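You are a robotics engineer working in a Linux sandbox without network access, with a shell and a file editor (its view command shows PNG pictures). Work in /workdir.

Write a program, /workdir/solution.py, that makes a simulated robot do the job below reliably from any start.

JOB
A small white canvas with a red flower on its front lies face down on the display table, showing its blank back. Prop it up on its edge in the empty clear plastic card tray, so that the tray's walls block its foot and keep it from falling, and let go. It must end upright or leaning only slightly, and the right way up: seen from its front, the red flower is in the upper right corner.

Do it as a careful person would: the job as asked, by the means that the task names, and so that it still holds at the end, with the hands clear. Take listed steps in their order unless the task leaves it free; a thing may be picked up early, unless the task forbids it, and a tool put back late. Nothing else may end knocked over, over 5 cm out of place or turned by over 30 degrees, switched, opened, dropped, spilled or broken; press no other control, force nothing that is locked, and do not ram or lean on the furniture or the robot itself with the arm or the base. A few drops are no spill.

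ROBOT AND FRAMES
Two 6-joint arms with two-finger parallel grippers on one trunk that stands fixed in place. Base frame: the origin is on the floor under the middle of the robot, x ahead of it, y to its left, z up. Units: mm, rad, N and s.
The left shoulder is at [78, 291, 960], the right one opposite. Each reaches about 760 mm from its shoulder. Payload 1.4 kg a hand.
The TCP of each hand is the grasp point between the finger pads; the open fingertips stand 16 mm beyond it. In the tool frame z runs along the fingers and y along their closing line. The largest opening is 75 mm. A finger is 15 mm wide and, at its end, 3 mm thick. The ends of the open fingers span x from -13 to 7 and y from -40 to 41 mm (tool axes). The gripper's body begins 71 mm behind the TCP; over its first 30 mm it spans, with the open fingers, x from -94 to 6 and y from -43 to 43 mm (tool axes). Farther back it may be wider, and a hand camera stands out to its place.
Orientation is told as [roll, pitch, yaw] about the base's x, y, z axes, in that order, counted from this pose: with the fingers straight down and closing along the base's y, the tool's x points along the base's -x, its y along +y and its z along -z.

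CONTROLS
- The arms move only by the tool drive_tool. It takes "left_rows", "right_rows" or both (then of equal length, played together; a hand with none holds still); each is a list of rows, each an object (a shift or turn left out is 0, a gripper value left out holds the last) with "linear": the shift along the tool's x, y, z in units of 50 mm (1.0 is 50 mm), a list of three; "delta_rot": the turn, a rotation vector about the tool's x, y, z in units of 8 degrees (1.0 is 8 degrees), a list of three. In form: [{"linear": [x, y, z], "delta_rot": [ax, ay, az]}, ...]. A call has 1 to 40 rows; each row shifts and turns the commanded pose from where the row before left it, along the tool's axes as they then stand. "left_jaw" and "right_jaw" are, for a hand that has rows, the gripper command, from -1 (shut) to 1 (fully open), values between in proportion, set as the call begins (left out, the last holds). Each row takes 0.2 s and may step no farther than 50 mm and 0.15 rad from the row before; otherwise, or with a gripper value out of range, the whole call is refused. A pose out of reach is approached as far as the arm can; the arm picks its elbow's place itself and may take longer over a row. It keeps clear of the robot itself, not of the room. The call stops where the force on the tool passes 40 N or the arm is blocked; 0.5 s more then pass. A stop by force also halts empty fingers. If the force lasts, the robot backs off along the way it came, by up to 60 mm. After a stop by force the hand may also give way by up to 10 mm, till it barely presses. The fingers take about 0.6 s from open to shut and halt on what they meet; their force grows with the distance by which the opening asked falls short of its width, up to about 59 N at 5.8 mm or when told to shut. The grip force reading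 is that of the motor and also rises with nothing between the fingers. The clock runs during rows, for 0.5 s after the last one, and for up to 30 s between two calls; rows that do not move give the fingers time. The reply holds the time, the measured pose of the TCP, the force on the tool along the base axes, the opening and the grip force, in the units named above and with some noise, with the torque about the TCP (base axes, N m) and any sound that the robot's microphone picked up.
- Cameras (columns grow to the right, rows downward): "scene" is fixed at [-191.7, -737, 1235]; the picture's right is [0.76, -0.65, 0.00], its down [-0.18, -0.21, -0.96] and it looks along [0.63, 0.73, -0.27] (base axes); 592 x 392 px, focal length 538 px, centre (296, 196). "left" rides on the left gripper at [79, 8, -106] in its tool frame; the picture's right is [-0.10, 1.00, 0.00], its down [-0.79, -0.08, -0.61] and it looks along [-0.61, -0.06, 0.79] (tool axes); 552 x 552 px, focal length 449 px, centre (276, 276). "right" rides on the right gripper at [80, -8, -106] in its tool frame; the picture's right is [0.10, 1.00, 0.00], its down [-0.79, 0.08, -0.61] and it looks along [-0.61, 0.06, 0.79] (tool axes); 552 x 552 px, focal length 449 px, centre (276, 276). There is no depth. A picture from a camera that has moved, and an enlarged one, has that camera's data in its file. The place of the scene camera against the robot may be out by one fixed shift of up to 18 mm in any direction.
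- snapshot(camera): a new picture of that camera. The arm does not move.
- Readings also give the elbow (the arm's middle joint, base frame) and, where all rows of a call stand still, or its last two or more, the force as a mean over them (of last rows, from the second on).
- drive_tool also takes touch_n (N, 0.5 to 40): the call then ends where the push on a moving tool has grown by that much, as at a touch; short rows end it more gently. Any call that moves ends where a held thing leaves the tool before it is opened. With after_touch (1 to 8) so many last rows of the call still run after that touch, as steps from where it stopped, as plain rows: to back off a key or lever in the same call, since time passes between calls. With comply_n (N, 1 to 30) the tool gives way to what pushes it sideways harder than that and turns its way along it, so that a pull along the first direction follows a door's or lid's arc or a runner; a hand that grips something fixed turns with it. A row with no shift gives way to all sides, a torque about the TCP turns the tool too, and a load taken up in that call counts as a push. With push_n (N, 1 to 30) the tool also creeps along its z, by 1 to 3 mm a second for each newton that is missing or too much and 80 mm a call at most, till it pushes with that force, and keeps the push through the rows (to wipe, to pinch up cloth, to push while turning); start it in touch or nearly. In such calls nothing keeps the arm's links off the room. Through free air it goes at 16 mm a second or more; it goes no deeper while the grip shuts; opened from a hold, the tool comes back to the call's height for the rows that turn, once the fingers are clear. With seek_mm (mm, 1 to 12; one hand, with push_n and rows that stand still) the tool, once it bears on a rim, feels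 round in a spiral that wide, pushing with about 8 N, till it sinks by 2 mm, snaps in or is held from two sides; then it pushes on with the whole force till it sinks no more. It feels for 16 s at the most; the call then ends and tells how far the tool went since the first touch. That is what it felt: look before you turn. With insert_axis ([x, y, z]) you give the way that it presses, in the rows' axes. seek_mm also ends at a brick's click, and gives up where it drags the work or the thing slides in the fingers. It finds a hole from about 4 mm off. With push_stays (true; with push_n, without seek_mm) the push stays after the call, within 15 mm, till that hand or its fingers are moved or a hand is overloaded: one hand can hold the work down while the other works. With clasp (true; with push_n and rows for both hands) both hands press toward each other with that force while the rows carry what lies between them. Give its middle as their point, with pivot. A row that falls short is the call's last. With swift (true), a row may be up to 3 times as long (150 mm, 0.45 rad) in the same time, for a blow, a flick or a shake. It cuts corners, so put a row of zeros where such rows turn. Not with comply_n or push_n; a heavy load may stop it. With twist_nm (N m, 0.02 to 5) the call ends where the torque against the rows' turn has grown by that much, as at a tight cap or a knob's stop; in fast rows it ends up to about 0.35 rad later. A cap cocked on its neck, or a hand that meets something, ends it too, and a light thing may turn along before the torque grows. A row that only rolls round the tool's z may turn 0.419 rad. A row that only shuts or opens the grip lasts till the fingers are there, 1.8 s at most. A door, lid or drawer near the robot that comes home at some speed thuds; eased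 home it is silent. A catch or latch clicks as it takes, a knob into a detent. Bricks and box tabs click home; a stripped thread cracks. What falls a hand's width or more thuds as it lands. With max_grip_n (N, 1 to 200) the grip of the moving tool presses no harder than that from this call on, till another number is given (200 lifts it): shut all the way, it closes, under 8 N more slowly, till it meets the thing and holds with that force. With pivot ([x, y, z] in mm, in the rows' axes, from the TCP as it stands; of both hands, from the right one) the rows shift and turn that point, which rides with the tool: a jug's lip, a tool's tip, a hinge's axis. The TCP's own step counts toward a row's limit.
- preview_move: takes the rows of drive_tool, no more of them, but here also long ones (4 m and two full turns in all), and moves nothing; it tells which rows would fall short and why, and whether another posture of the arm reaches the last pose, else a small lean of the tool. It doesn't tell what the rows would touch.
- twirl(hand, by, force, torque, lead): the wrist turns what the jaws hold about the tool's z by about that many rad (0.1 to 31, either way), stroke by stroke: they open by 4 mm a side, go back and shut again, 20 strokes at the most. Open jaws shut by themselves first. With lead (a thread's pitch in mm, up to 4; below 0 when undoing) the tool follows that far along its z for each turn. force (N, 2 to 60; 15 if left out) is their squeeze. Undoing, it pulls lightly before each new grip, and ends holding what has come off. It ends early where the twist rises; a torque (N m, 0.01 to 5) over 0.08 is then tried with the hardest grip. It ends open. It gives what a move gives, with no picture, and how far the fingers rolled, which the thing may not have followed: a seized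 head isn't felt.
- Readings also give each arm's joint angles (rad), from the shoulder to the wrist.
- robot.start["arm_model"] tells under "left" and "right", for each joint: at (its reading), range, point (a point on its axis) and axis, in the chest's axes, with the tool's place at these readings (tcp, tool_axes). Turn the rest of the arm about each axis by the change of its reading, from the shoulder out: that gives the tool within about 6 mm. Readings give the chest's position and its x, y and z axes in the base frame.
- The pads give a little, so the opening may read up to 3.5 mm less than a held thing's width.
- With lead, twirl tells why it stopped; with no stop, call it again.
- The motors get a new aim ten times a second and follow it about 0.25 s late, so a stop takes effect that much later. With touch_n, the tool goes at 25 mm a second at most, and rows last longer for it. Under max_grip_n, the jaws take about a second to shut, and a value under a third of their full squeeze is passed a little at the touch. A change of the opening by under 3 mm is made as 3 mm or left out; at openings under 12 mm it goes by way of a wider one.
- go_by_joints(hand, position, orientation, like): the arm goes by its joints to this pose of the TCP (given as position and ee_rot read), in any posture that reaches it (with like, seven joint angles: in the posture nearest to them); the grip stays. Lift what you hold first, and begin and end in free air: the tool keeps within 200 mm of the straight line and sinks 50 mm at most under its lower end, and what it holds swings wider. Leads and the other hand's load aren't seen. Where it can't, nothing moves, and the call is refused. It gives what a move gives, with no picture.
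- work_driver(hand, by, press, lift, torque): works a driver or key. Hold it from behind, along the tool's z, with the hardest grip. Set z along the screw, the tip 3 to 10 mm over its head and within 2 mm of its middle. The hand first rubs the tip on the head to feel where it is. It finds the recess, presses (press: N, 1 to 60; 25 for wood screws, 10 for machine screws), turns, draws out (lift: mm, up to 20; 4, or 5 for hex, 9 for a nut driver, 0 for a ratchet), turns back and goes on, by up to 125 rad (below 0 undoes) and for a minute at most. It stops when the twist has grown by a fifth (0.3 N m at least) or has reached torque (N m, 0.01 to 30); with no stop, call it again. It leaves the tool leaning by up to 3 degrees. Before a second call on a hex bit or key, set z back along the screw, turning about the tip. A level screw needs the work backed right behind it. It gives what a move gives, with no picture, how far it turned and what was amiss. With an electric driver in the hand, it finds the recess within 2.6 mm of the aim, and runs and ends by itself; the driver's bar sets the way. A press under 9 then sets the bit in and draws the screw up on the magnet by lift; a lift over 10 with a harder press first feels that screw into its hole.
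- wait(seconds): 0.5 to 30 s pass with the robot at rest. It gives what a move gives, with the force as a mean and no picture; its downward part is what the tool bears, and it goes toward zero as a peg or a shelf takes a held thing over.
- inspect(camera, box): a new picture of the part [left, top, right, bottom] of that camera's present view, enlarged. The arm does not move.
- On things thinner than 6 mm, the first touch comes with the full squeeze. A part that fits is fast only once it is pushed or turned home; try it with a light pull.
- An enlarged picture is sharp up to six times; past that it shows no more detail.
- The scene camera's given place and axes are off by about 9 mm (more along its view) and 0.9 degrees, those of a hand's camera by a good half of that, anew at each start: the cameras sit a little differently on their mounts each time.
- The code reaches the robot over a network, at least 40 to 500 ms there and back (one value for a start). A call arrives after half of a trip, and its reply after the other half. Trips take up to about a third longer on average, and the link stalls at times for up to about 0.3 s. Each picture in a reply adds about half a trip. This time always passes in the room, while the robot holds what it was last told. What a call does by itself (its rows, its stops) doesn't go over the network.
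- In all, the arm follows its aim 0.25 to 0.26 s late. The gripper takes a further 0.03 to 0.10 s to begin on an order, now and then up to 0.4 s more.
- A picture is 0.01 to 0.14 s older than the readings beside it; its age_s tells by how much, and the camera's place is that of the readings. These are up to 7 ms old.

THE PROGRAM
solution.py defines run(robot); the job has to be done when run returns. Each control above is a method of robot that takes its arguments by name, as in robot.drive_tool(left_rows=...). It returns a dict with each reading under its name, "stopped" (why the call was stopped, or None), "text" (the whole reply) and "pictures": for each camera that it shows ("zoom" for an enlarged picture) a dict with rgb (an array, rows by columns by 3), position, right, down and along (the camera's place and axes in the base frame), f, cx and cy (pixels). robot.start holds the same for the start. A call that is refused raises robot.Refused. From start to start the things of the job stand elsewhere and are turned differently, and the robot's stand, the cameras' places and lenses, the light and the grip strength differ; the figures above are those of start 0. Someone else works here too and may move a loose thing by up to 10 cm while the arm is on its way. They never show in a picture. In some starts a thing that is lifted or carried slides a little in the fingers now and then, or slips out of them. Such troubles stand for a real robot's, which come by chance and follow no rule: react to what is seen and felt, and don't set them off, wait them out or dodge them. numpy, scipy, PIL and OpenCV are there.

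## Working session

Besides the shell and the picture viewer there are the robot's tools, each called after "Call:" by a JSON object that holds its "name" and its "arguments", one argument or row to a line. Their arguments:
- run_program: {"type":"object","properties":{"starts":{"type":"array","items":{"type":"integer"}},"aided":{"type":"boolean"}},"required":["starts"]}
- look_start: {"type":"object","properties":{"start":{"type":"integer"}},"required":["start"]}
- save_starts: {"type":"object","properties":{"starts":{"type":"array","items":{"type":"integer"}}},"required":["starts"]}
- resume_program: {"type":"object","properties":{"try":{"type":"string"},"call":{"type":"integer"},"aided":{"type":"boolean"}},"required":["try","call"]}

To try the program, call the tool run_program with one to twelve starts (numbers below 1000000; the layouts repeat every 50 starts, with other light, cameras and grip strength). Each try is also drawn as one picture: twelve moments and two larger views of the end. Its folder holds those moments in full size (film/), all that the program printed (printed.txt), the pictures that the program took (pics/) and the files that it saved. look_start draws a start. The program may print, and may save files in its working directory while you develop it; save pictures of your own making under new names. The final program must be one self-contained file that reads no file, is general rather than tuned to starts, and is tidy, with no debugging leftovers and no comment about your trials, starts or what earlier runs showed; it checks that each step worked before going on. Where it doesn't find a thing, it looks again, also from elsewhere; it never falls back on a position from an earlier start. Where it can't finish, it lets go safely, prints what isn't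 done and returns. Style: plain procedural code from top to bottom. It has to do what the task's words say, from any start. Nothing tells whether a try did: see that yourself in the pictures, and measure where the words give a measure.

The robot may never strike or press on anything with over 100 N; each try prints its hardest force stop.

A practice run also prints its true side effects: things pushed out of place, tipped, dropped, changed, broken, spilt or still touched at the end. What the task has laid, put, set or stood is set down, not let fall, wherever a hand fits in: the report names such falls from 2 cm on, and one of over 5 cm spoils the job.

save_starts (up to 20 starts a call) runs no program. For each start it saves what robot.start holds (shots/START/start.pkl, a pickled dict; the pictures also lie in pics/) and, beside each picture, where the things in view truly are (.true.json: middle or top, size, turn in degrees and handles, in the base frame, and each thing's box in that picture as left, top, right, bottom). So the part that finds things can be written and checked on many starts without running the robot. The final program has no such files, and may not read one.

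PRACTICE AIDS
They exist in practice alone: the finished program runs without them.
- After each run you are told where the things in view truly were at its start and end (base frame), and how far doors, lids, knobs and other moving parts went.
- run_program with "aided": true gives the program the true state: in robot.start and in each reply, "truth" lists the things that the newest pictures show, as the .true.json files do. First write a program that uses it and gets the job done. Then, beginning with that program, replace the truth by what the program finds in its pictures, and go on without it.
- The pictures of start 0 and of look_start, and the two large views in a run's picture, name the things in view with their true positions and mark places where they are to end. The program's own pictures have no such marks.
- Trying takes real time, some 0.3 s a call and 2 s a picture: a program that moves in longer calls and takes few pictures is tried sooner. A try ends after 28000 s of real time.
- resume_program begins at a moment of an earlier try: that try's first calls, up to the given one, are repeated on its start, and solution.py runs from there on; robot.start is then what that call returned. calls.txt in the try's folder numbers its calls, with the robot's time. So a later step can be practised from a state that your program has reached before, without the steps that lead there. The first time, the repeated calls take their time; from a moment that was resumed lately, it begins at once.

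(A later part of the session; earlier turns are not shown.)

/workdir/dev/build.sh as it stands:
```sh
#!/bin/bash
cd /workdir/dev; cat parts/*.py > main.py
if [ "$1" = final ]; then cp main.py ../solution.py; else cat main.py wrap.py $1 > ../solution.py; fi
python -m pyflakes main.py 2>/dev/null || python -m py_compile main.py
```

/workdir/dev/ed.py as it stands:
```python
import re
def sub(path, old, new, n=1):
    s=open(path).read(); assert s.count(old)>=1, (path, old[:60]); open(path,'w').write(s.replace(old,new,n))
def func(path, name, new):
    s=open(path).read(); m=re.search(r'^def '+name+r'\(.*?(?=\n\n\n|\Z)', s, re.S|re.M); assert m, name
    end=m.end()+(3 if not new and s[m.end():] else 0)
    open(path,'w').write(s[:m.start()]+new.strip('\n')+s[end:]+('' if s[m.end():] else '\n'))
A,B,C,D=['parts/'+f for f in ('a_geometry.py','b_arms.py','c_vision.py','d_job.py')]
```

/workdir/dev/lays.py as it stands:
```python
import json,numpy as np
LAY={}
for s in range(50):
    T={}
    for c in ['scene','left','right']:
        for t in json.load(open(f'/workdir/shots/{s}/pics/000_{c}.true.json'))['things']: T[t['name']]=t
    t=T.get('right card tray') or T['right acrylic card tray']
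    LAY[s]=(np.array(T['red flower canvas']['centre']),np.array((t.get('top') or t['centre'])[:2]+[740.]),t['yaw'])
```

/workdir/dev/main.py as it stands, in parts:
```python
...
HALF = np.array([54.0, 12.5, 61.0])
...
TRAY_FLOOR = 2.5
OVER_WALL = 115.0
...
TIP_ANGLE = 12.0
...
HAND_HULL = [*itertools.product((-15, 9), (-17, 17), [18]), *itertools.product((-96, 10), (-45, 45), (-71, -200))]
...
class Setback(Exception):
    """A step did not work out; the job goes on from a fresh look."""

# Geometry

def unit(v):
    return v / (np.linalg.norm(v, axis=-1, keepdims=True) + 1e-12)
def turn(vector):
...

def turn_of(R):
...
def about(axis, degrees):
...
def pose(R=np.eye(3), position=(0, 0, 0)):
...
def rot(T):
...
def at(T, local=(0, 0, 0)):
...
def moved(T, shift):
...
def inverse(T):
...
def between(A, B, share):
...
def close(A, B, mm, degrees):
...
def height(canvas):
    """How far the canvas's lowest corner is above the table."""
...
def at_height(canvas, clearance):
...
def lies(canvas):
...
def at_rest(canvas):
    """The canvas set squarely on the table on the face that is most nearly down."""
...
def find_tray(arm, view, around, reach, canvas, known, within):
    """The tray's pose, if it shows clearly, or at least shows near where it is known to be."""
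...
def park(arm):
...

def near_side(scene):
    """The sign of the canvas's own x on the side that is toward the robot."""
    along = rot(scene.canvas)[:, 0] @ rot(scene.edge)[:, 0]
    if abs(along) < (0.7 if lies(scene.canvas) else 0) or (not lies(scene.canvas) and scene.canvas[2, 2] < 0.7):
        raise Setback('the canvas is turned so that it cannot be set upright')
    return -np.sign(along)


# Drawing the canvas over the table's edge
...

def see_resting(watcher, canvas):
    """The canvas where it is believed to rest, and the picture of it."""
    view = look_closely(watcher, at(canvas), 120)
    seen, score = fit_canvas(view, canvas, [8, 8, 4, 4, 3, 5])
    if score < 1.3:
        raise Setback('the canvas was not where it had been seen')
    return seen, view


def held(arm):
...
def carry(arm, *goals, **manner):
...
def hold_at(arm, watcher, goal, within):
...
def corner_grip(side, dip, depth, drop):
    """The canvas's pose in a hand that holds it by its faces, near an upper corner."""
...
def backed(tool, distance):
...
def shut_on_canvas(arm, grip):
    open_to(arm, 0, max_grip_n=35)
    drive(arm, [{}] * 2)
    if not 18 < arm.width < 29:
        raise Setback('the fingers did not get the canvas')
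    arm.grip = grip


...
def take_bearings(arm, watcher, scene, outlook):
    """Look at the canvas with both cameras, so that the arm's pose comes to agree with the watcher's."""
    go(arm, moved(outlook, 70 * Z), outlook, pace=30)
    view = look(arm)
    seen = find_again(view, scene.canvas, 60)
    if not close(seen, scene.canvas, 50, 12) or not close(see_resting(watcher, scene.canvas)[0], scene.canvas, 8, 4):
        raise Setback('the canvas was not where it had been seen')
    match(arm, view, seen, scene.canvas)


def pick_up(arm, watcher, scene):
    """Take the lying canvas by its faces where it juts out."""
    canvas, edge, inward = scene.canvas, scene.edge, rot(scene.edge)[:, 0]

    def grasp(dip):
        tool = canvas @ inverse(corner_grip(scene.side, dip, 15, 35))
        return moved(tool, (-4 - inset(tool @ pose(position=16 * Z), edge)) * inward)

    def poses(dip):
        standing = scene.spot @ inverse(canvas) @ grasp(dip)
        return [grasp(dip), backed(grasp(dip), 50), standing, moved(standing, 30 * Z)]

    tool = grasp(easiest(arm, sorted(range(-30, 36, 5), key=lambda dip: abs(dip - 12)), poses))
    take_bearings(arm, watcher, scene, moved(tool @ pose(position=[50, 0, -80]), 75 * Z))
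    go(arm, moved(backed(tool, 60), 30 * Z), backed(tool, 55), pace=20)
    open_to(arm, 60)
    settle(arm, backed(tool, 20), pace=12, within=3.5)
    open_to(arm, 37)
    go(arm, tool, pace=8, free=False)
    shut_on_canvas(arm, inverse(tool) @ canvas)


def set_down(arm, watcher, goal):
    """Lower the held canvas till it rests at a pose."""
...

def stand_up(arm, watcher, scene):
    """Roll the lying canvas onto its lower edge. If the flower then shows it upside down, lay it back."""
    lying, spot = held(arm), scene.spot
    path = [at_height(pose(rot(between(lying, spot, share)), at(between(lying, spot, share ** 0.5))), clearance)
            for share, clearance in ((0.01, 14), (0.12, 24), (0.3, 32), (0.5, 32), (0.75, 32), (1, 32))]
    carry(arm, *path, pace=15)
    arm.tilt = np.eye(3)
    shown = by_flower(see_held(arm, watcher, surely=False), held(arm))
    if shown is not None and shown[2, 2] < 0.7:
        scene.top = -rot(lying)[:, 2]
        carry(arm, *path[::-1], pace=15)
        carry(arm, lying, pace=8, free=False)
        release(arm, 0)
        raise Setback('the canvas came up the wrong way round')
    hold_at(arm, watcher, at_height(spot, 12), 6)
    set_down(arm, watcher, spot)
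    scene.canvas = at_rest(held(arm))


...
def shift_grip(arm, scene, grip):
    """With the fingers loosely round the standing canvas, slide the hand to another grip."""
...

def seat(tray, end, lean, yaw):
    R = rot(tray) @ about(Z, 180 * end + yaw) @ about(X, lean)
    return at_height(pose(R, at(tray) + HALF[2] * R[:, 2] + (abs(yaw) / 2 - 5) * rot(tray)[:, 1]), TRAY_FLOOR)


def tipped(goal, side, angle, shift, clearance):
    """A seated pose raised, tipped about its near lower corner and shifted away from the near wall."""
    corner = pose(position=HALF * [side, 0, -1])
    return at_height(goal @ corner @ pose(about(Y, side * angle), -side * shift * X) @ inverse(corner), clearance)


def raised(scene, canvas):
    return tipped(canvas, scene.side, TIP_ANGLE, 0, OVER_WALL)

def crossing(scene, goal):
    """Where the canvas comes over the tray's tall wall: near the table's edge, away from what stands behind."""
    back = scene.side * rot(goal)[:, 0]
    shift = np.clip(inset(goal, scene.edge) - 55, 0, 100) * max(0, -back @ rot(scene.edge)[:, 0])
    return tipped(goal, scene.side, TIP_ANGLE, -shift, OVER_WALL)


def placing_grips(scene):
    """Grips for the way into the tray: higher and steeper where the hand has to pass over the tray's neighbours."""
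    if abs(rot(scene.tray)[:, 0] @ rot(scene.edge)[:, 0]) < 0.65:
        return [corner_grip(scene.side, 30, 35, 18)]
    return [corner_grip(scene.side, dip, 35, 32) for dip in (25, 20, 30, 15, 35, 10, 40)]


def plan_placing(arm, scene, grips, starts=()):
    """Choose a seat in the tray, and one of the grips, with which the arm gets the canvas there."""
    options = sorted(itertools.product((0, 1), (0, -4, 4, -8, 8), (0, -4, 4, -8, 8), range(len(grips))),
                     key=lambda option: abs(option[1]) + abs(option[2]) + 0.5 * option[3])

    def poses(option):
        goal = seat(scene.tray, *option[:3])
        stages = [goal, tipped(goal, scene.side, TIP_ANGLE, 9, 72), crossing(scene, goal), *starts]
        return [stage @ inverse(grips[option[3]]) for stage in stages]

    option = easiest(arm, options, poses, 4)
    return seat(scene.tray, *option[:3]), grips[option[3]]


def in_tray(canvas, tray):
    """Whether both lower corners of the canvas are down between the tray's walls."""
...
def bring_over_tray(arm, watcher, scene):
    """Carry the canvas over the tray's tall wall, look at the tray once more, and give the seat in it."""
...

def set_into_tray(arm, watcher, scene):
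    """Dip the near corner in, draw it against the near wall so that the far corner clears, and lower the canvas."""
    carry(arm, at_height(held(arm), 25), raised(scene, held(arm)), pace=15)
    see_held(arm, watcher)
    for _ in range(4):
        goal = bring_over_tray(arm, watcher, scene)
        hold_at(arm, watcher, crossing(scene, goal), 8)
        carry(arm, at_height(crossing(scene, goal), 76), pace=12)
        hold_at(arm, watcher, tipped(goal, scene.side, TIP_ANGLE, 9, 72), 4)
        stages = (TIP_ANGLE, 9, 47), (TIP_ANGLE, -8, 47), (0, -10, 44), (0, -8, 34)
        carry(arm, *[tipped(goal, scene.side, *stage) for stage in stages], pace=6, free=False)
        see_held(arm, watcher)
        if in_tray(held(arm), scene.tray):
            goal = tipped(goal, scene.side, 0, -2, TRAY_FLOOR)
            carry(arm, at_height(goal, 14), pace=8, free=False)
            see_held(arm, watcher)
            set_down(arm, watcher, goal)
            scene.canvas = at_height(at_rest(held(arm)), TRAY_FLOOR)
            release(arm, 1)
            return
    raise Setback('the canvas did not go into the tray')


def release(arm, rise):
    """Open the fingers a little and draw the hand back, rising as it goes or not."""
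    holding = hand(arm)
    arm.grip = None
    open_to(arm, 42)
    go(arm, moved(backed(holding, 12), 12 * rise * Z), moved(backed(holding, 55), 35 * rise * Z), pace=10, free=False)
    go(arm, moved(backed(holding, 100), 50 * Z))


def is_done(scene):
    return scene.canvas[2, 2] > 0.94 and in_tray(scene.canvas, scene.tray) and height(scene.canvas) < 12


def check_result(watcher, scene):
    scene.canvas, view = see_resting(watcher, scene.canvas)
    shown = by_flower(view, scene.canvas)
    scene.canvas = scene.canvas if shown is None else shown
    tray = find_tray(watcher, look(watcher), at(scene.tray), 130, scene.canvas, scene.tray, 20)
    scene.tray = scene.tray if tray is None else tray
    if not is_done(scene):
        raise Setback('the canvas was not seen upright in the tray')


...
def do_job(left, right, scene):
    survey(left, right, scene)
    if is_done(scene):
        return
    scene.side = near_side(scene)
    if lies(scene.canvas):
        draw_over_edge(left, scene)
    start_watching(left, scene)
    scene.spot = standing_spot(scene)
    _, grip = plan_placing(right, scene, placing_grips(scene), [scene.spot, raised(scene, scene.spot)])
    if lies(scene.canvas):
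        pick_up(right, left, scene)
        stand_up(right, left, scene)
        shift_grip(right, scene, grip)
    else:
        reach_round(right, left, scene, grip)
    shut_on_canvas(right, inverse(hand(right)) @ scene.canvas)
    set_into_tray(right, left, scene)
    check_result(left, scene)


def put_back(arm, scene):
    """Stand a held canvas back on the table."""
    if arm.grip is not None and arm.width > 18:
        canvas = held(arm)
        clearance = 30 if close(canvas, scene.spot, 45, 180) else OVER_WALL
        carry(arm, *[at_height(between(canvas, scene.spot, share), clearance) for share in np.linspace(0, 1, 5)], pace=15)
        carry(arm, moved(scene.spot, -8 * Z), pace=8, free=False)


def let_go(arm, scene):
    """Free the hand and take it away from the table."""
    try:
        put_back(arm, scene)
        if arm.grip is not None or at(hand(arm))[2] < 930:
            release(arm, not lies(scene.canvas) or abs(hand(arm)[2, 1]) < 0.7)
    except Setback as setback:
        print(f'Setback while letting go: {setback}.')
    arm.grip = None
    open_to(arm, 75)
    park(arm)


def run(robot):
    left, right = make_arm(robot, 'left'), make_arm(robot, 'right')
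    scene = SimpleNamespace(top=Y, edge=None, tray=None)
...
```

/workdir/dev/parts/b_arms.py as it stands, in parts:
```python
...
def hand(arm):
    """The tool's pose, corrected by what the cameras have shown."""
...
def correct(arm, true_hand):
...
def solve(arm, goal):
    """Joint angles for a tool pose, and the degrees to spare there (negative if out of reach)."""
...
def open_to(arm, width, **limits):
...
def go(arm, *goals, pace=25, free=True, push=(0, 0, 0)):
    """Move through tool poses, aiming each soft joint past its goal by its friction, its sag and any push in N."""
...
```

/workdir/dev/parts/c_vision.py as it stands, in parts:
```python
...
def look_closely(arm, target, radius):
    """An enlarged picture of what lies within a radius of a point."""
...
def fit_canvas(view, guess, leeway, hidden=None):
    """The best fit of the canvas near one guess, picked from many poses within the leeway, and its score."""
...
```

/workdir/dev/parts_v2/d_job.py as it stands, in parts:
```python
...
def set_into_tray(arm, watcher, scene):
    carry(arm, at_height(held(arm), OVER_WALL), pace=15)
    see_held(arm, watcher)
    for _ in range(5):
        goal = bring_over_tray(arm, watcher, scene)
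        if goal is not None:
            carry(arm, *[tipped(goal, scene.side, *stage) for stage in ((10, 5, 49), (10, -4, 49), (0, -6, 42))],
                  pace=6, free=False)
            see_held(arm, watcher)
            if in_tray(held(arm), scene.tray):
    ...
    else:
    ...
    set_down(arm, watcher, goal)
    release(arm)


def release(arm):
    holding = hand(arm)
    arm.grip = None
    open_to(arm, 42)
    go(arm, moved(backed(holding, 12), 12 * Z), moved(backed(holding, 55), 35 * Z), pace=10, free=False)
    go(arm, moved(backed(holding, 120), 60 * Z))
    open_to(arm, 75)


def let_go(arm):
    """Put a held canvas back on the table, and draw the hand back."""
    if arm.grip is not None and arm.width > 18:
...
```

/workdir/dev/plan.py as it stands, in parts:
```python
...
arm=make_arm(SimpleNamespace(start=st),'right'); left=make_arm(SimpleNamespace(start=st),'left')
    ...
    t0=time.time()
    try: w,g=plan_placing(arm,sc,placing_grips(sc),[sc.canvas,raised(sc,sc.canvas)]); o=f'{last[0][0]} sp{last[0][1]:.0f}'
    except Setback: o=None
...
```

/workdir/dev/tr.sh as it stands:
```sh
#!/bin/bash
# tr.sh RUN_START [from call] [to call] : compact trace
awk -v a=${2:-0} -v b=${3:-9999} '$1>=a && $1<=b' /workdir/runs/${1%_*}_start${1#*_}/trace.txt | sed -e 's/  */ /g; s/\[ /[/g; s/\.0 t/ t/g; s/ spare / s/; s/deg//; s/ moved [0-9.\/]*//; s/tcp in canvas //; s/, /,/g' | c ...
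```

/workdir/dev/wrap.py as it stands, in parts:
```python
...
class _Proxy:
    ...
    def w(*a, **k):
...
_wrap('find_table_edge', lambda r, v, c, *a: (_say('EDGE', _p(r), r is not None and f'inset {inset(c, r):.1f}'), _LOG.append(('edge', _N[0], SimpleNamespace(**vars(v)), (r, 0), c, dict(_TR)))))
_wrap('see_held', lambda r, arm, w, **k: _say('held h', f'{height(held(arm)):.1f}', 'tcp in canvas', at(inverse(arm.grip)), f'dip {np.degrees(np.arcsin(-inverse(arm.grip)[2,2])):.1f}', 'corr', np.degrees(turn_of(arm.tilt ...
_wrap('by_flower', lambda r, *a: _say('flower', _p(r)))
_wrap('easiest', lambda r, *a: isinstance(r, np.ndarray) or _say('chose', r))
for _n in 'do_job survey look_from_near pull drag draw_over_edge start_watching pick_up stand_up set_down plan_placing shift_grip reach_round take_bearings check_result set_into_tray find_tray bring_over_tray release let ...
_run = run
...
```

```bash
cd /workdir/dev; ls ../runs/029_start5; for r in 028_5 027_5; do echo == $r; ./tr.sh $r | awk '/pick_up/{p=1} p' | sed 's/ T=.*//' | grep -v "^ *[0-9]* [0-9.]* >" | head -48; done; cat ../runs/029_start5/printed.txt
```

```text
calls.txt
film
film.png
printed.txt
solution.py
== 028_5
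== 027_5
 31 73.3 chose 5
 32 84.8 go r [504. 5.3 827.5] err [-3.3 1.6 -0.4] 0.2 s11 w75.0 C=[622,31,752] y-179 t90
 33 84.8 FIT C [654.2 41.4 760.2 hx12.7 upy- t7.4] score 1.40 | C=[622,31,752] y-179 t90
 33 84.8 FIT C [601.4 30.2 765.8 hx-0.3 upy- t3.3] score 1.72 | C=[622,31,752] y-179 t90
 34 84.8 FIT C [630.5 25.0 752.6 hx1.6 upy- t0.1] score 1.98 | C=[622,31,752] y-179 t90
 35 90.3 go r [531.9 53.7 752.5] err [-0.2 -0.3 -0.9] 0.3 s16 w75.0 C=[622,31,752] y-179 t90
 36 91.8 jaw r 60 -> 60.1 C=[622,31,752] y-179 t90
 37 93.6 go r [566.9 51.7 752.5] err [-0.3 -1.6 0.8] 0.2 s14 w60.1 C=[622,31,752] y-179 t90
 38 95.0 jaw r 37 -> 37.0 C=[622,31,752] y-179 t90
 39 96.8 go r [586.8 50.5 752.5] err [-1.7 0.3 0.4] 0.4 s12 w37.0 C=[622,31,752] y-179 t90
 40 98.6 jaw r 0 -> 24.4 C=[623,31,753] y-179 t90
 42 106.0 go r [614.3 30.6 859.1] err [-0.5 0. -3.2] 0.4 s27 w24.4 C=[642,31,824] y-179 t1
 43 106.0 FIT C [648.9 26.1 826.6 hx1.2 upz+ t1.4] score 1.67 | C=[642,31,824] y-179 t1
 43 106.0 FIT C [648.8 26.1 826.6 hx1.2 upz+ t1.3] score 1.72 | C=[642,31,824] y-179 t1
 43 106.0 held h 24.3 [-35.7 -0. 28.2] dip 2.3 corr [-2.6 -0.1 1.3] [31.1 -9.9 -9.7]
 43 106.0 flower [648.8 26.1 826.6 hx1.2 upz+ t1.3]
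 44 109.8 go r [621.1 30.8 841.2] err [-0.6 -0.6 0.3] 0.4 s26 w24.4 C=[650,37,812] y-178 t0
 45 109.8 FIT C [656.9 31.7 814.6 hx1.5 upz+ t0.5] score 1.89 | C=[650,37,812] y-178 t0
 45 109.8 held h 12.9 [-36.8 -0. 26.5] dip 1.9 corr [-2.5 -0.1 1.1] [31. -9.2 -9.7]
 46 112.9 go r [620. 30.7 823.5] err [0.2 3.5 5.4] 0.6 s26 w24.4 C=[652,38,802] y-178 t1
 47 112.9 FIT C [658.9 33.2 804.1 hx1.7 upz+ t0.8] score 1.83 | C=[652,38,802] y-178 t1
 47 112.9 held h 2.3 [-38.3 -0. 25.3] dip 2.5 corr [-2.4 -0.1 1.2] [31.1 -11.6 -9.7]
 48 115.6 jaw r 52 -> 51.5 C=[653,39,801] y-178 t0
 49 118.8 go r [639.9 32.6 844. ] err [1. 0.1 3.4] 0.3 s15 w51.5 C=[653,39,801] y-178 t0
 50 121.0 jaw r 0 -> 24.4 C=[653,38,801] y-178 t1
 52 125.9 !! stopped in row 14 (right hand): the held thing left the tool; the commanded pose is now the measured one {'heard': 'thud'}
 52 125.9 SETBACK stopped in row 14 (right hand): the held thing left the tool; the commanded pose is now the measured one ['do_job','set_into_tray','carry','go','drive']
 53 127.5 jaw r 42 -> 42.0 C=[301,-15,77] y-3 t114
 54 130.6 go r [565.5 32. 1024.2] err [0.5 0.9 -0. ] 0.3 s22 w42.0 C=[301,-15,77] y-3 t114
 55 132.4 go r [522.5 30.6 1052.4] err [-0.4 1.6 -0.9] 0.3 s24 w42.0 C=[301,-15,77] y-3 t114
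 56 133.8 jaw r 75 -> 75.0 C=[301,-15,77] y-3 t114
 57 137.8 go r [380. -350. 1000.] err [1. -1. 1.1] 0.1 s28 w75.0 C=[301,-15,77] y-3 t114
 58 139.0 jaw l 75 -> 75.0 C=[301,-15,77] y-3 t114
 59 141.8 go l [380. 350. 1000.] err [0.8 -0.5 -3.7] 0.8 s28 w75.0 C=[301,-15,77] y-3 t114
 60 143.2 go l [380. 350. 1000.] err [-1.8 -2.1 -1.3] 0.8 s28 w75.0 C=[301,-15,77] y-3 t114
 61 146.0 go r [469.7 -118.3 1006.3] err [0.7 1.7 -0.5] 0.5 s9 w75.0 C=[301,-15,77] y-3 t114
 62 146.0 FIT C [758.6 -227.3 773.6 hx-91.0 upy- t6.3] score 1.47 | C=[301,-15,77] y-3 t114
 62 146.0 FIT C [814.7 -184.1 785.4 hx-1.0 upz+ t3.1] score 1.64 | C=[301,-15,77] y-3 t114
 62 146.0 level [805.4 -191.8 801.0 hx-1.0 upz+ t0.0] tilt [-1.9 2.3 -0. ] offset [0. 0. 27.2]
 62 146.0 EDGE [624.5 -195.0 740.0 hx2.0 upz+ t0.0] inset 180.9
 62 146.0 FIT T [671.9 -103.3 739.8 hx89.4 upz+ t1.6] score 0.57 | C=[301,-15,77] y-3 t114
 63 146.0 FIT T [675.1 -103.3 735.8 hx88.8 upz+ t2.3] score 0.64 | C=[301,-15,77] y-3 t114
 64 146.0 FIT T [679.8 -103.2 731.1 hx88.4 upz+ t2.4] score 0.66 | C=[301,-15,77] y-3 t114
 64 146.0 flower None
 65 154.3 go r [380. -350. 1000.] err [2.1 -2. 0.9] 0.3 s28 w75.0 C=[301,-15,77] y-3 t114
 66 158.3 go l [506.7 120.7 995.6] err [2.1 0.3 0.7] 0.5 s20 w75.0 C=[301,-15,77] y-3 t114
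 67 158.3 FIT C [674.4 -182.6 818.8 hx-53.9 upz+ t9.6] score 0.96 | C=[301,-15,77] y-3 t114
 67 158.3 FIT C [821.6 -165.0 815.4 hx-172.2 upz+ t2.2] score 0.12 | C=[301,-15,77] y-3 t114
121.2 [609.0, 44.4, 830.8] 51.5 None ([653.0, 39.0, 801.0], 0)
123.8 [608.7, 44.5, 828.4] 24.4 None ([653.0, 36.0, 801.0], 2)
126.2 [604.4, 39.6, 843.9] 24.4 None ([647.0, 32.0, 814.0], 3)
127.4 [604.3, 39.7, 858.1] 24.4 None ([647.0, 31.0, 828.0], 3)
129.1 [605.0, 39.5, 876.1] 24.4 None ([636.0, 31.0, 817.0], 21)
130.3 [603.1, 38.7, 886.1] 24.4 None ([635.0, 30.0, 826.0], 22)
131.5 [604.2, 38.7, 900.4] 24.4 None ([636.0, 30.0, 841.0], 22)
132.7 [604.4, 38.8, 914.8] 24.4 None ([636.0, 30.0, 856.0], 22)
134.4 [604.1, 38.4, 931.4] 24.0 None ([611.0, 30.0, 823.0], 49)
135.6 [605.1, 38.6, 947.3] 24.0 None ([613.0, 31.0, 840.0], 48)
136.8 [604.2, 38.9, 964.0] 24.0 None ([613.0, 31.0, 856.0], 48)
138.4 [603.9, 41.4, 985.3] 0.4 stopped in row 2 (right hand): the held thing left the tool; the commanded pose is now the measured one ([671.0, 24.0, 795.0], 90)awk: fatal: cannot open file `/workdir/runs/028_start5/trace.txt' for reading: No such file or directory
```

```bash
cd /workdir/dev; cat cross2.py; python cross3.py; python - <<'EOF'
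from lays import LAY
for s in (5,11,28): print(s,LAY[s])
EOF
```

```text
from main import *; import pickle,time; from lays import LAY
np.set_printoptions(precision=0,suppress=True,linewidth=200)
st=pickle.load(open('/workdir/shots/1/start.pkl','rb'))
arm=make_arm(SimpleNamespace(start=st),'right')
def box(lo,hi,n=6): return np.array(list(itertools.product(*[np.linspace(a,b,n) for a,b in zip(lo,hi)])))
CLOUD=np.vstack([box((-94,-43,-101),(6,43,-71)),box((-74,-30,-230),(-14,30,-101)),box((66,-22,-124),(98,6,-100),3),box((0,-12,-130),(70,-4,-110),4),box((-40,-40,-71),(7,40,-45),3)])
def gap(T,c):
    P=at(T,CLOUD)
    S=at(inverse(pose(about(Z,-14),[c[0]+72,c[1]-283,740])),P)
    front=-38+45*np.clip(S[:,2],0,171)/171
    d1=np.linalg.norm(np.maximum(0,np.c_[np.maximum(front-S[:,0],S[:,0]-38),np.abs(S[:,1])-64,S[:,2]-171]),axis=1)
    S=at(inverse(pose(about(Z,-14),[c[0]+19,c[1]-270,740])),P)
    d2=np.linalg.norm(np.maximum(0,np.abs(S)-[12,45,64]),axis=1)
    S=at(inverse(pose(np.eye(3),[c[0]+22,c[1]-394,740])),P)
    d3=np.linalg.norm(np.maximum(0,np.abs(S)-[32,41,187]),axis=1)
    return min(d1.min(),d2.min(),d3.min())
if __name__=='__main__':
 for s in (11,5,28):
  c,t,yaw=LAY[s]; tray=pose(about(Z,yaw),t)
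  spot=at_rest(pose(about(Z,180),[c[0]+7,c[1]+6,800]))
  for dip,depth,drop in ((30,35,18),(30,48,24),(40,48,24),(50,48,24),(60,48,24),(70,54,24)):
    g=corner_grip(1,dip,depth,drop); o=f'{s} dip{dip} d{depth} spot {solve(arm,spot@inverse(g))[1]:.0f}:'
    for lean,y in ((0,-8),(8,-8),(12,-8),(16,0),(16,-8),(12,-12)):
        G=seat(tray,1,lean,y)
        st_=[G,tipped(G,1,12,9,72),tipped(G,1,12,0,110)]
        o+=f' | l{lean} y{y} '+' '.join(f'{max(-30,solve(arm,S@inverse(g))[1]):.0f}' for S in st_)+f' g{min(gap(S@inverse(g),c) for S in st_+[tipped(G,1,12,9,47)]):.0f}'
    print(o)
11
   (np.float64(-0.5), 50, 48, 14, -6, 11, [4.0, 4.0, 6.0, 1.0], 7)
   (np.float64(-0.5), 50, 35, 14, -6, 13, [5.0, 4.0, 6.0, 1.0], 5)
   (np.float64(-3.3), 50, 48, 14, -9, 11, [7.0, 6.0, 9.0, 6.0], 15)
   (np.float64(-3.3), 50, 35, 14, -9, 13, [8.0, 7.0, 9.0, 7.0], 14)
   (np.float64(-3.3), 45, 48, 14, -9, 15, [8.0, 8.0, 10.0, 8.0], 9)
   (np.float64(-3.3), 45, 35, 14, -9, 17, [9.0, 9.0, 10.0, 8.0], 8)
   (np.float64(-4.5), 50, 48, 12, -12, 11, [5.0, 5.0, 9.0, 6.0], 20)
   (np.float64(-4.5), 50, 35, 12, -12, 13, [7.0, 6.0, 9.0, 6.0], 18)
   (np.float64(-4.5), 45, 48, 12, -12, 15, [8.0, 7.0, 10.0, 8.0], 14)
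   (np.float64(-4.5), 45, 35, 12, -12, 17, [9.0, 8.0, 11.0, 8.0], 14)
   (np.float64(-4.5), 40, 48, 12, -12, 18, [9.0, 9.0, 12.0, 10.0], 9)
   (np.float64(-4.5), 40, 35, 12, -12, 20, [10.0, 10.0, 12.0, 10.0], 8)
5
   (np.float64(6.1), 35, 48, 8, -4, 4, [7.0, 6.0, 9.0, 5.0], 18)
   (np.float64(6.1), 35, 35, 8, -4, 8, [7.0, 6.0, 9.0, 5.0], 16)
   (np.float64(6.1), 30, 48, 8, -4, 9, [8.0, 8.0, 11.0, 8.0], 7)
   (np.float64(6.1), 30, 35, 8, -4, 12, [9.0, 8.0, 10.0, 8.0], 6)
   (np.float64(5.4), 35, 48, 4, -8, 4, [5.0, 3.0, 9.0, 5.0], 20)
   (np.float64(5.4), 35, 35, 4, -8, 8, [6.0, 4.0, 9.0, 5.0], 19)
   (np.float64(5.4), 30, 48, 4, -8, 9, [8.0, 7.0, 12.0, 9.0], 12)
   (np.float64(5.4), 30, 35, 4, -8, 12, [9.0, 7.0, 12.0, 9.0], 11)
   (np.float64(3.5), 35, 48, 16, 0, 4, [13.0, 13.0, 14.0, 12.0], 20)
   (np.float64(3.5), 35, 35, 16, 0, 8, [13.0, 13.0, 13.0, 12.0], 16)
   (np.float64(3.5), 30, 48, 16, 0, 9, [13.0, 13.0, 14.0, 13.0], 9)
   (np.float64(3.5), 30, 35, 16, 0, 12, [13.0, 13.0, 13.0, 12.0], 9)
   (np.float64(3.0), 35, 48, 12, -4, 4, [12.0, 12.0, 14.0, 12.0], 20)
   (np.float64(3.0), 35, 35, 12, -4, 8, [12.0, 12.0, 14.0, 12.0], 17)
28
   (np.float64(3.5), 50, 35, 16, 0, 4, [11.0, 11.0, 11.0, 8.0], 11)
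   (np.float64(3.5), 45, 48, 16, 0, 7, [12.0, 11.0, 11.0, 9.0], 15)
   (np.float64(3.5), 45, 35, 16, 0, 10, [12.0, 11.0, 11.0, 8.0], 12)
   (np.float64(3.5), 40, 48, 16, 0, 12, [12.0, 12.0, 11.0, 9.0], 9)
   (np.float64(3.5), 40, 35, 16, 0, 14, [12.0, 12.0, 11.0, 8.0], 5)
   (np.float64(3.0), 50, 35, 12, -4, 4, [9.0, 8.0, 9.0, 5.0], 12)
   (np.float64(3.0), 45, 48, 12, -4, 7, [9.0, 9.0, 10.0, 7.0], 21)
   (np.float64(3.0), 45, 35, 12, -4, 10, [10.0, 9.0, 10.0, 7.0], 13)
   (np.float64(3.0), 40, 48, 12, -4, 12, [10.0, 10.0, 11.0, 8.0], 15)
   (np.float64(3.0), 40, 35, 12, -4, 14, [11.0, 10.0, 10.0, 8.0], 13)
   (np.float64(3.0), 35, 48, 12, -4, 15, [11.0, 11.0, 12.0, 9.0], 10)
   (np.float64(3.0), 35, 35, 12, -4, 17, [11.0, 11.0, 11.0, 9.0], 7)
   (np.float64(2.4), 50, 35, 8, -8, 4, [5.0, 3.0, 6.0, 1.0], 13)
   (np.float64(2.4), 45, 48, 8, -8, 7, [6.0, 5.0, 8.0, 4.0], 26)
5 (array([643.,  31., 752.]), array([ 640., -105.,  740.]), 88.0)
11 (array([592., -19., 752.]), array([ 661., -154.,  740.]), 90.0)
28 (array([593.,  31., 752.]), array([ 629., -104.,  740.]), 92.0)
```

```bash
cd /workdir/dev; python - <<'EOF'
from ed import *
sub(A,'''

# Geometry''','''

class Slide(Setback):
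    """The canvas has slid far in the fingers."""


# Geometry''')
func(D,'near_side','''
def near_side(scene):
    """The sign of the canvas's own x on the side that is toward the robot."""
    along = rot(scene.canvas)[:, 0] @ rot(scene.edge)[:, 0]
    if (abs(along) if lies(scene.canvas) else scene.canvas[2, 2]) < 0.7:
        raise Setback('the canvas is turned so that it cannot be set upright')
    return -np.sign(along)
''')
func(D,'see_resting','''
def see_resting(watcher, canvas, leeway):
    """The canvas where it is believed to rest, and the picture of it."""
    view = look_closely(watcher, at(canvas), 120)
    seen, score = fit_canvas(view, canvas, leeway)
    if score < 1.3:
        raise Setback('the canvas was not where it had been seen')
    return seen, view
''')
func(D,'see_held','''
def slid(arm, angle, drop):
    """Where the held canvas would be after swinging down about the pads and sinking between them."""
    swings = [hand(arm) @ pose(about(Y, way * angle)) @ arm.grip for way in (-1, 1)]
    return moved(min(swings, key=lambda canvas: at(canvas)[2]), -drop * Z)


def see_held(arm, watcher, surely=True):
    """See the held canvas. It can slide only along the pads; the rest of the difference corrects the arm's pose."""
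    view = look_closely(watcher, at(held(arm)), 130)
    hidden, leeway = at(hand(arm), HAND_HULL), [5, 4, 9, 2, 5, 2.5]
    fits = [fit_canvas(view, held(arm), leeway, hidden)]
    if fits[0][1] < 1.6 or not surely:
        fits.append(fit_canvas(view, held(arm), [12, 10, 14, 4, 9, 5], hidden))
    if max(score for _, score in fits) < 1.5:
        fits += [fit_canvas(view, slid(arm, angle, drop), leeway, hidden) for angle in (0, 12, 24, 36) for drop in (15, 35)]
    canvas, score = max(fits, key=lambda fit: fit[1])
    if score < 1.3:
        raise Setback('the canvas was not seen in the hand')
    seen = inverse(hand(arm)) @ canvas
    arm.grip = pose(turn(Y * turn_of(rot(seen) @ rot(arm.grip).T)) @ rot(arm.grip), at(seen) * [1, 0, 1])
    correct(arm, canvas @ inverse(arm.grip))
    return view


def check_hold(arm, watcher):
    see_held(arm, watcher)
    if not close(inverse(arm.grip), inverse(arm.first_grip), 16, 13):
        raise Slide('the canvas slid in the fingers')
''')
sub(D,'''    arm.grip = grip
''','''    arm.grip = arm.first_grip = grip
''')
sub(D,'''    if not close(seen, scene.canvas, 50, 12) or not close(see_resting(watcher, scene.canvas)[0], scene.canvas, 8, 4):''',
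'''    watched, _ = see_resting(watcher, scene.canvas, [8, 8, 4, 4, 3, 5])
    if not close(seen, scene.canvas, 50, 12) or not close(watched, scene.canvas, 8, 4):''')
sub(D,'''        release(arm, 0)
''','''        release(arm)
''')
sub(D,'''    hold_at(arm, watcher, at_height(spot, 12), 6)
    set_down(arm, watcher, spot)
    scene.canvas = at_rest(held(arm))
''','''    stand_on_spot(arm, watcher, scene)
''')
sub(D,'''def stand_up(''','''def carry_to_spot(arm, scene):
    canvas = held(arm)
    clearance = 20 if close(moved(canvas, -height(canvas) * Z), scene.spot, 50, 180) else OVER_WALL
    carry(arm, *[at_height(between(canvas, scene.spot, share), clearance) for share in np.linspace(0, 1, 5)], pace=15)


def stand_on_spot(arm, watcher, scene):
    hold_at(arm, watcher, at_height(scene.spot, 12), 6)
    set_down(arm, watcher, scene.spot)
    scene.canvas = at_rest(held(arm))


def stand_up(''')
func(D,'seat','''
def seat(tray, end, lean, yaw):
    """The canvas in the tray, one way round or the other, leaning toward the tall wall and turned by some degrees."""
    R = rot(tray) @ about(Z, 180 * end + yaw) @ about(X, lean if end else -lean)
    foot = min(abs(yaw) / 2 - 5, -43.5 * np.sin(np.radians(lean)))
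    return at_height(pose(R, at(tray) + HALF[2] * R[:, 2] + foot * rot(tray)[:, 1]), TRAY_FLOOR)
''')
func(D,'tipped','''
def tipped(goal, side, angle, shift, clearance):
    """A seated pose raised, tipped about its near lower corner and shifted away from the near wall."""
    corner = pose(position=HALF * [side, 0, -1])
    risen = pose(position=0.7 * (clearance - height(goal)) * Z - side * shift * X)
    return at_height(goal @ risen @ corner @ pose(about(Y, side * angle)) @ inverse(corner), clearance)
''')
func(D,'placing_grips','''
def placing_grips(scene):
    """Grips for the way into the tray, the best first: steeper where the hand has to pass over the tray's neighbours."""
    if abs(rot(scene.tray)[:, 0] @ rot(scene.edge)[:, 0]) < 0.65:
        return [corner_grip(scene.side, dip, depth, 20) for dip in (50, 45, 40, 35, 30) for depth in (48, 35)]
    return [corner_grip(scene.side, dip, depth, 32) for depth in (48, 35) for dip in (25, 20, 30, 15, 35)]
''')
sub(D,'''    options = sorted(itertools.product((0, 1), (0, -4, 4, -8, 8), (0, -4, 4, -8, 8), range(len(grips))),
                     key=lambda option: abs(option[1]) + abs(option[2]) + 0.5 * option[3])
''','''    options = itertools.product((0, 1), (0, -4, 4, -8, 8, 11, 14), (0, -3, 3, -6, 6, -9, 9), range(len(grips)))
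    options = sorted(options, key=lambda option: abs(option[1]) + abs(option[2]) + option[3])
''')
func(D,'set_into_tray','''
def set_into_tray(arm, watcher, scene):
    """Dip the near corner in, draw it against the near wall so that the far corner clears, and lower the canvas."""
    for angle, clearance in (0, 25), (0, 55), (TIP_ANGLE, OVER_WALL):
        carry(arm, tipped(scene.canvas, scene.side, angle, 0, clearance), pace=15)
        check_hold(arm, watcher)
    for _ in range(4):
        goal = bring_over_tray(arm, watcher, scene)
        hold_at(arm, watcher, crossing(scene, goal), 8)
        carry(arm, crossing(scene, goal, 76), pace=12)
        hold_at(arm, watcher, tipped(goal, scene.side, TIP_ANGLE, 9, 72), 4)
        stages = (TIP_ANGLE, 9, 47), (TIP_ANGLE, -8, 47), (0, -10, 44), (0, -8, 34)
        carry(arm, *[tipped(goal, scene.side, *stage) for stage in stages], pace=6, free=False)
        see_held(arm, watcher)
        if in_tray(held(arm), scene.tray):
            goal = tipped(goal, scene.side, 0, -2, TRAY_FLOOR)
            carry(arm, at_height(goal, 14), pace=8, free=False)
            see_held(arm, watcher)
            set_down(arm, watcher, goal)
            scene.canvas = at_height(held(arm), TRAY_FLOOR)
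            release(arm)
            return
    raise Setback('the canvas did not go into the tray')


def place(arm, watcher, scene, grip):
    """Set the standing canvas into the tray. If it slides in the fingers, stand it back and take a fresh grip."""
    for _ in range(5):
        shut_on_canvas(arm, inverse(hand(arm)) @ scene.canvas)
        try:
            return set_into_tray(arm, watcher, scene)
        except Slide as slide:
            print(f'Setback: {slide}.')
        carry_to_spot(arm, scene)
        stand_on_spot(arm, watcher, scene)
        shift_grip(arm, scene, grip)
    raise Setback('the canvas kept sliding in the fingers')
''')
sub(D,'''def crossing(scene, goal):''','''def crossing(scene, goal, clearance=OVER_WALL):''')
sub(D,'''TIP_ANGLE, -shift, OVER_WALL)''','''TIP_ANGLE, -shift, clearance)''')
sub(D,'''pace=20)
        see_held(arm, watcher)
        tray = find_tray(watcher''','''pace=20)
        check_hold(arm, watcher)
        tray = find_tray(watcher''')
func(D,'raised','')
func(D,'release','''
def release(arm):
    """Open the fingers a little and draw them off along their pads."""
    holding = hand(arm)
    up = Z - holding[2, 1] * rot(holding)[:, 1]
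    clear = moved(backed(holding, 60), 40 * up)
    arm.grip = None
    open_to(arm, 42)
    go(arm, moved(backed(holding, 12), 12 * up), clear, pace=10, free=False)
    go(arm, moved(clear, 35 * Z - 70 * X))
''')
sub(D,'''    scene.canvas, view = see_resting(watcher, scene.canvas)
''','''    scene.canvas, view = see_resting(watcher, scene.canvas, [8, 10, 4, 8, 3, 5])
''')
sub(D,'''    _, grip = plan_placing(right, scene, placing_grips(scene), [scene.spot, raised(scene, scene.spot)])
''','''    starts = scene.spot, tipped(scene.spot, scene.side, TIP_ANGLE, 0, OVER_WALL)
    _, grip = plan_placing(right, scene, placing_grips(scene), starts)
''')
sub(D,'''    shut_on_canvas(right, inverse(hand(right)) @ scene.canvas)
    set_into_tray(right, left, scene)
''','''    place(right, left, scene, grip)
    park(right)
''')
func(D,'put_back','')
func(D,'let_go','''
def let_go(arm, scene):
    """Stand a held canvas back on the table, free the hand and take it away."""
    try:
        if arm.grip is not None and arm.width > 18:
            carry_to_spot(arm, scene)
            carry(arm, moved(scene.spot, -8 * Z), pace=8, free=False)
        if arm.grip is not None or at(hand(arm))[2] < 930:
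            release(arm)
    except Setback as setback:
        print(f'Setback while letting go: {setback}.')
    arm.grip = None
    open_to(arm, 75)
    park(arm)
''')
s=open('plan.py').read().replace("raised(sc,sc.canvas)]); o=f'{last[0][0]} sp{last[0][1]:.0f}'","tipped(sc.canvas,1,12,0,115)]); H=w@inverse(g); up=Z-H[2,1]*rot(H)[:,1]; cl=moved(backed(H,60),40*up); o=f'{last[0][0]} sp{last[0][1]:.0f} r{solve(arm,cl)[1]:.0f},{solve(arm,moved(cl,35*Z-70*X))[1]:.0f} {time.time()-t0:.0f}s'"); open('plan.py','w').write(s)
s=open('wrap.py').read().replace("set_into_tray find_tray","set_into_tray stand_on_spot carry_to_spot find_tray"); open('wrap.py','w').write(s)
EOF
./build.sh; python plan.py
```

```text
0 (1, 0, 0, 0) sp13 r27,22 0s; 1 (1, 0, 0, 0) sp13 r27,22 0s; 2 (0, 0, 0, 1) sp5 r18,24 0s; 3 (0, 0, 0, 0) sp21 r21,15 0s; 4 (0, 0, 0, 0) sp7 r8,17 0s; 5 (1, 4, -6, 8) sp5 r1,17 6s; 6 (0, 0, 0, 1) sp5 r30,24 0s; 7 (0, 0, 0, 0) sp19 r18,23 0s; 8 (0, 0, 0, 0) sp20 r28,23 0s; 9 (1, 0, 0, 0) sp12 r30,23 0s; 10 (0, 0, 0, 0) sp25 r26,22 0s; 11 (1, 14, -9, 0) sp6 r8,19 9s; 12 (1, 0, 0, 0) sp12 r30,24 0s; 13 (0, 0, 0, 0) sp20 r28,23 0s; 14 (1, 0, 0, 0) sp12 r28,22 0s; 15 (0, 0, 0, 0) sp20 r30,26 0s; 16 (0, 0, 0, 1) sp5 r30,23 0s; 17 (1, 0, 0, 0) sp25 r28,23 0s; 18 (1, 0, 0, 0) sp13 r28,26 0s; 19 (0, 0, 0, 0) sp20 r25,20 0s; 20 (1, 0, 0, 0) sp20 r28,23 0s; 21 (0, 0, 0, 0) sp19 r21,26 0s; 22 (1, 0, 0, 0) sp20 r22,17 0s; 23 (0, 0, 0, 0) sp20 r25,21 0s; 24 (1, 0, 0, 0) sp20 r29,24 0s; 25 (1, 0, 0, 8) sp6 r18,27 1s; 26 (0, 0, 0, 0) sp20 r28,28 0s; 27 (1, 0, 0, 0) sp20 r25,19 0s; 28 (1, 14, 0, 2) sp4 r8,19 5s; 29 (0, 0, 0, 0) sp12 r28,26 0s; 30 (1, 0, 0, 0) sp13 r28,23 0s; 31 (1, 0, 0, 0) sp12 r26,27 0s; 32 (0, 0, 0, 0) sp25 r29,24 0s; 33 (1, 0, 0, 0) sp8 r19,27 0s; 34 (1, 0, 0, 1) sp6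 r18,27 0s; 35 (1, 0, 0, 0) sp10 r18,26 0s; 36 (1, 0, 0, 0) sp19 r26,27 0s; 37 (1, 0, 0, 0) sp15 r23,30 0s; 
```

```bash
cd /workdir/dev; python - <<'EOF'
from ed import *
sub(D,"for dip in (50, 45, 40, 35, 30) for","for dip in (50, 45, 40, 35) for")
sub(D,"key=lambda option: abs(option[1]) + abs(option[2]) + option[3])","key=lambda option: option[1] ** 2 / 6 + abs(option[2]) + option[3])")
EOF
./build.sh; python plan.py | tr ';' '\n' | grep -v "(., 0, 0, 0)"
```

```text
 2 (0, 0, 0, 1) sp5 r18,24 0s
 5 (1, 4, -9, 7) sp6 r5,18 4s
 6 (0, 0, 0, 1) sp5 r30,24 0s
 11 (1, 11, -9, 6) sp5 r6,19 7s
 16 (0, 0, 0, 1) sp5 r30,23 0s
 25 (1, 0, 0, 8) sp6 r18,27 1s
 28 (1, 8, -9, 2) sp5 r5,18 5s
 34 (1, 0, 0, 1) sp6 r18,27 0s
 
```

Call:
{"name": "run_program", "arguments": {
  "starts": [5,11,28,65],
  "aided": true
}}

```text
start 5: the program ran to its end; ended at 278 s after 124 calls; force stops 0; side effects: none; picture: runs/037_start5/film.png
truly, at the start (base frame, mm): red flower canvas middle [643.0, 31.0, 752.0], turned 180.0 degrees; right card tray top [640.0, -105.0, 742.0], turned 88.0 degrees; right acrylic card tray middle [640.0, -105.0, 785.0], turned 88.0 degrees; contact card bundle middle [661.0, -239.0, 773.0], turned -104.0 degrees; black loop flower middle [664.0, -363.0, 836.0], turned -89.0 degrees; business card stand middle [661.0, -239.0, 760.0], turned -104.0 degrees; picture sign middle [714.0, -252.0, 826.0], turned -104.0 degrees; workshop flyer pad middle [743.0, 202.0, 887.0], turned -95.0 degrees
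truly, at the end (base frame, mm): red flower canvas middle [636.0, -99.0, 804.0], turned -101.0 degrees; right card tray top [638.0, -99.0, 742.0], turned 85.0 degrees; black loop flower middle [664.0, -363.0, 836.0], turned -89.0 degrees; workshop flyer pad middle [743.0, 202.0, 887.0], turned -95.0 degrees; clipboard middle [746.0, 202.0, 889.0], turned -95.0 degrees; clipboard clip middle [788.0, 199.0, 1015.0], turned to -1.1 degrees (shut -3.0, open 25.0); contact card bundle middle [661.0, -239.0, 773.0], turned -104.0 degrees; small clear bottle middle [684.0, -388.0, 789.0], turned -90.0 degrees; picture sign middle [714.0, -252.0, 826.0], turned -104.0 degrees; wire flower middle [680.0, 369.0, 762.0], turned -90.0 degrees; business card stand middle [661.0, -239.0, 760.0], turned -104.0 degrees; wire flower middle [630.0, 466.0, 771.0], turned -102.0 degrees; wire easel middle [759.0, 201.0, 834.0], turned -95.0 degrees; right acrylic card tray middle [638.0, -99.0, 785.0], turned 85.0 degrees; mixed rose bunch middle [823.0, -366.0, 955.0], turned -90.0 degrees
truly, parts that move: clipboard clip turns from -3 (shut) to 25 (open) degrees: -1.1 at the start, -1.1 to -1.1 on the way, -1.1 at the end
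Setback: a pose is out of reach of the right arm.
Done: the canvas stands upright in the tray.

start 11: the program ran to its end; ended at 259 s after 120 calls; force stops 0; side effects: none; picture: runs/037_start11/film.png
truly, at the start (base frame, mm): red flower canvas middle [592.0, -19.0, 752.0], turned 180.0 degrees; right card tray top [661.0, -154.0, 742.0], turned 90.0 degrees; contact card bundle middle [611.0, -289.0, 773.0], turned -104.0 degrees; black loop flower middle [614.0, -413.0, 836.0], turned -89.0 degrees; business card stand middle [611.0, -289.0, 760.0], turned -104.0 degrees; picture sign middle [664.0, -302.0, 826.0], turned -104.0 degrees; right acrylic card tray middle [661.0, -154.0, 785.0], turned 90.0 degrees; workshop flyer pad middle [693.0, 152.0, 887.0], turned -95.0 degrees
truly, at the end (base frame, mm): red flower canvas middle [655.0, -153.0, 805.0], turned -98.0 degrees; right card tray top [660.0, -155.0, 742.0], turned 85.0 degrees; black loop flower middle [614.0, -413.0, 836.0], turned -89.0 degrees; workshop flyer pad middle [693.0, 152.0, 887.0], turned -95.0 degrees; clipboard middle [696.0, 152.0, 889.0], turned -95.0 degrees; contact card bundle middle [611.0, -289.0, 773.0], turned -104.0 degrees; picture sign middle [669.0, -304.0, 826.0], turned -102.0 degrees; business card stand middle [611.0, -289.0, 760.0], turned -104.0 degrees; small clear bottle middle [634.0, -438.0, 789.0], turned -90.0 degrees; wire flower middle [630.0, 319.0, 762.0], turned -90.0 degrees; wire flower middle [580.0, 416.0, 771.0], turned -102.0 degrees; wire easel middle [709.0, 151.0, 834.0], turned -95.0 degrees; mixed rose bunch middle [773.0, -416.0, 955.0], turned -90.0 degrees; right acrylic card tray middle [660.0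, -155.0, 785.0], turned 85.0 degrees; potted scarlet roses middle [635.0, 509.0, 813.0], turned -90.0 degrees; gold-necked bottle middle [776.0, -436.0, 869.0], turned -90.0 degrees
truly, parts that move: clipboard clip turns from -3 (shut) to 25 (open) degrees: -1.1 at the start, -1.1 to -1.1 on the way, -1.1 at the end
Setback: the canvas slid in the fingers.
Setback: the canvas slid in the fingers.
Setback: stopped in row 5 (right hand): the held thing left the tool; the commanded pose is now the measured one.
Done: the canvas stands upright in the tray.

start 28: the program ran to its end; ended at 141 s after 69 calls; force stops 0; side effects: none; picture: runs/037_start28/film.png
truly, at the start (base frame, mm): red flower canvas middle [593.0, 31.0, 752.0], turned 180.0 degrees; right card tray top [629.0, -104.0, 742.0], turned 92.0 degrees; black loop flower middle [614.0, -363.0, 836.0], turned -89.0 degrees; contact card bundle middle [611.0, -239.0, 773.0], turned -104.0 degrees; right acrylic card tray middle [629.0, -104.0, 785.0], turned 92.0 degrees; workshop flyer pad middle [693.0, 202.0, 887.0], turned -95.0 degrees; picture sign middle [664.0, -252.0, 826.0], turned -104.0 degrees; business card stand middle [611.0, -239.0, 760.0], turned -104.0 degrees; clipboard middle [697.0, 202.0, 889.0], turned -95.0 degrees; clipboard clip middle [738.0, 199.0, 1015.0], turned to -1.1 degrees (shut -3.0, open 25.0); wire easel middle [709.0, 201.0, 834.0], turned -95.0 degrees
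truly, at the end (base frame, mm): red flower canvas middle [634.0, -100.0, 804.0], turned -95.0 degrees; right card tray top [629.0, -100.0, 742.0], turned 91.0 degrees; black loop flower middle [614.0, -363.0, 836.0], turned -89.0 degrees; workshop flyer pad middle [693.0, 202.0, 887.0], turned -95.0 degrees; clipboard middle [696.0, 202.0, 889.0], turned -95.0 degrees; contact card bundle middle [611.0, -239.0, 773.0], turned -104.0 degrees; picture sign middle [664.0, -252.0, 826.0], turned -104.0 degrees; small clear bottle middle [634.0, -388.0, 789.0], turned -90.0 degrees; clipboard clip middle [738.0, 199.0, 1015.0], turned to -1.1 degrees (shut -3.0, open 25.0); business card stand middle [611.0, -239.0, 760.0], turned -104.0 degrees; wire easel middle [709.0, 201.0, 834.0], turned -95.0 degrees; mixed rose bunch middle [773.0, -366.0, 955.0], turned -90.0 degrees; right acrylic card tray middle [629.0, -100.0, 785.0], turned 91.0 degrees; gold-necked bottle middle [776.0, -386.0, 869.0], turned -90.0 degrees
truly, parts that move: clipboard clip turns from -3 (shut) to 25 (open) degrees: -1.1 at the start, -1.1 to -1.1 on the way, -1.1 at the end
Done: the canvas stands upright in the tray.

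start 65: the program ran to its end; ended at 157 s after 78 calls; force stops 0; side effects: none; picture: runs/037_start65/film.png
truly, at the start (base frame, mm): red flower canvas middle [593.0, 31.0, 752.0], turned 180.0 degrees; right card tray top [612.0, -94.0, 742.0], turned 166.0 degrees; right acrylic card tray middle [612.0, -94.0, 785.0], turned 166.0 degrees; wire flower middle [580.0, 466.0, 771.0], turned -102.0 degrees; contact card bundle middle [611.0, -239.0, 773.0], turned -104.0 degrees; picture sign middle [664.0, -252.0, 826.0], turned -104.0 degrees; black loop flower middle [614.0, -363.0, 836.0], turned -89.0 degrees; business card stand middle [611.0, -239.0, 760.0], turned -104.0 degrees; potted scarlet roses middle [635.0, 559.0, 813.0], turned -90.0 degrees; wire flower middle [630.0, 369.0, 762.0], turned -90.0 degrees
truly, at the end (base frame, mm): red flower canvas middle [611.0, -87.0, 804.0], turned 166.0 degrees; right card tray top [607.0, -93.0, 742.0], turned 165.0 degrees; black loop flower middle [614.0, -363.0, 836.0], turned -89.0 degrees; workshop flyer pad middle [693.0, 202.0, 887.0], turned -95.0 degrees; clipboard middle [696.0, 202.0, 889.0], turned -95.0 degrees; clipboard clip middle [738.0, 199.0, 1015.0], turned to -1.1 degrees (shut -3.0, open 25.0); wire flower middle [630.0, 369.0, 762.0], turned -90.0 degrees; wire easel middle [709.0, 201.0, 834.0], turned -95.0 degrees; contact card bundle middle [611.0, -239.0, 773.0], turned -104.0 degrees; small clear bottle middle [634.0, -388.0, 789.0], turned -90.0 degrees; picture sign middle [664.0, -252.0, 826.0], turned -104.0 degrees; business card stand middle [611.0, -239.0, 760.0], turned -104.0 degrees; potted scarlet roses middle [635.0, 559.0, 813.0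], turned -90.0 degrees; mixed rose bunch middle [773.0, -366.0, 955.0], turned -90.0 degrees; teal flower card middle [849.0, 381.0, 867.0], turned -90.0 degrees; right acrylic card tray middle [607.0, -93.0, 785.0], turned 165.0 degrees
truly, parts that move: clipboard clip turns from -3 (shut) to 25 (open) degrees: -1.1 at the start, -1.1 to -1.1 on the way, -1.1 at the end
Done: the canvas stands upright in the tray.
```

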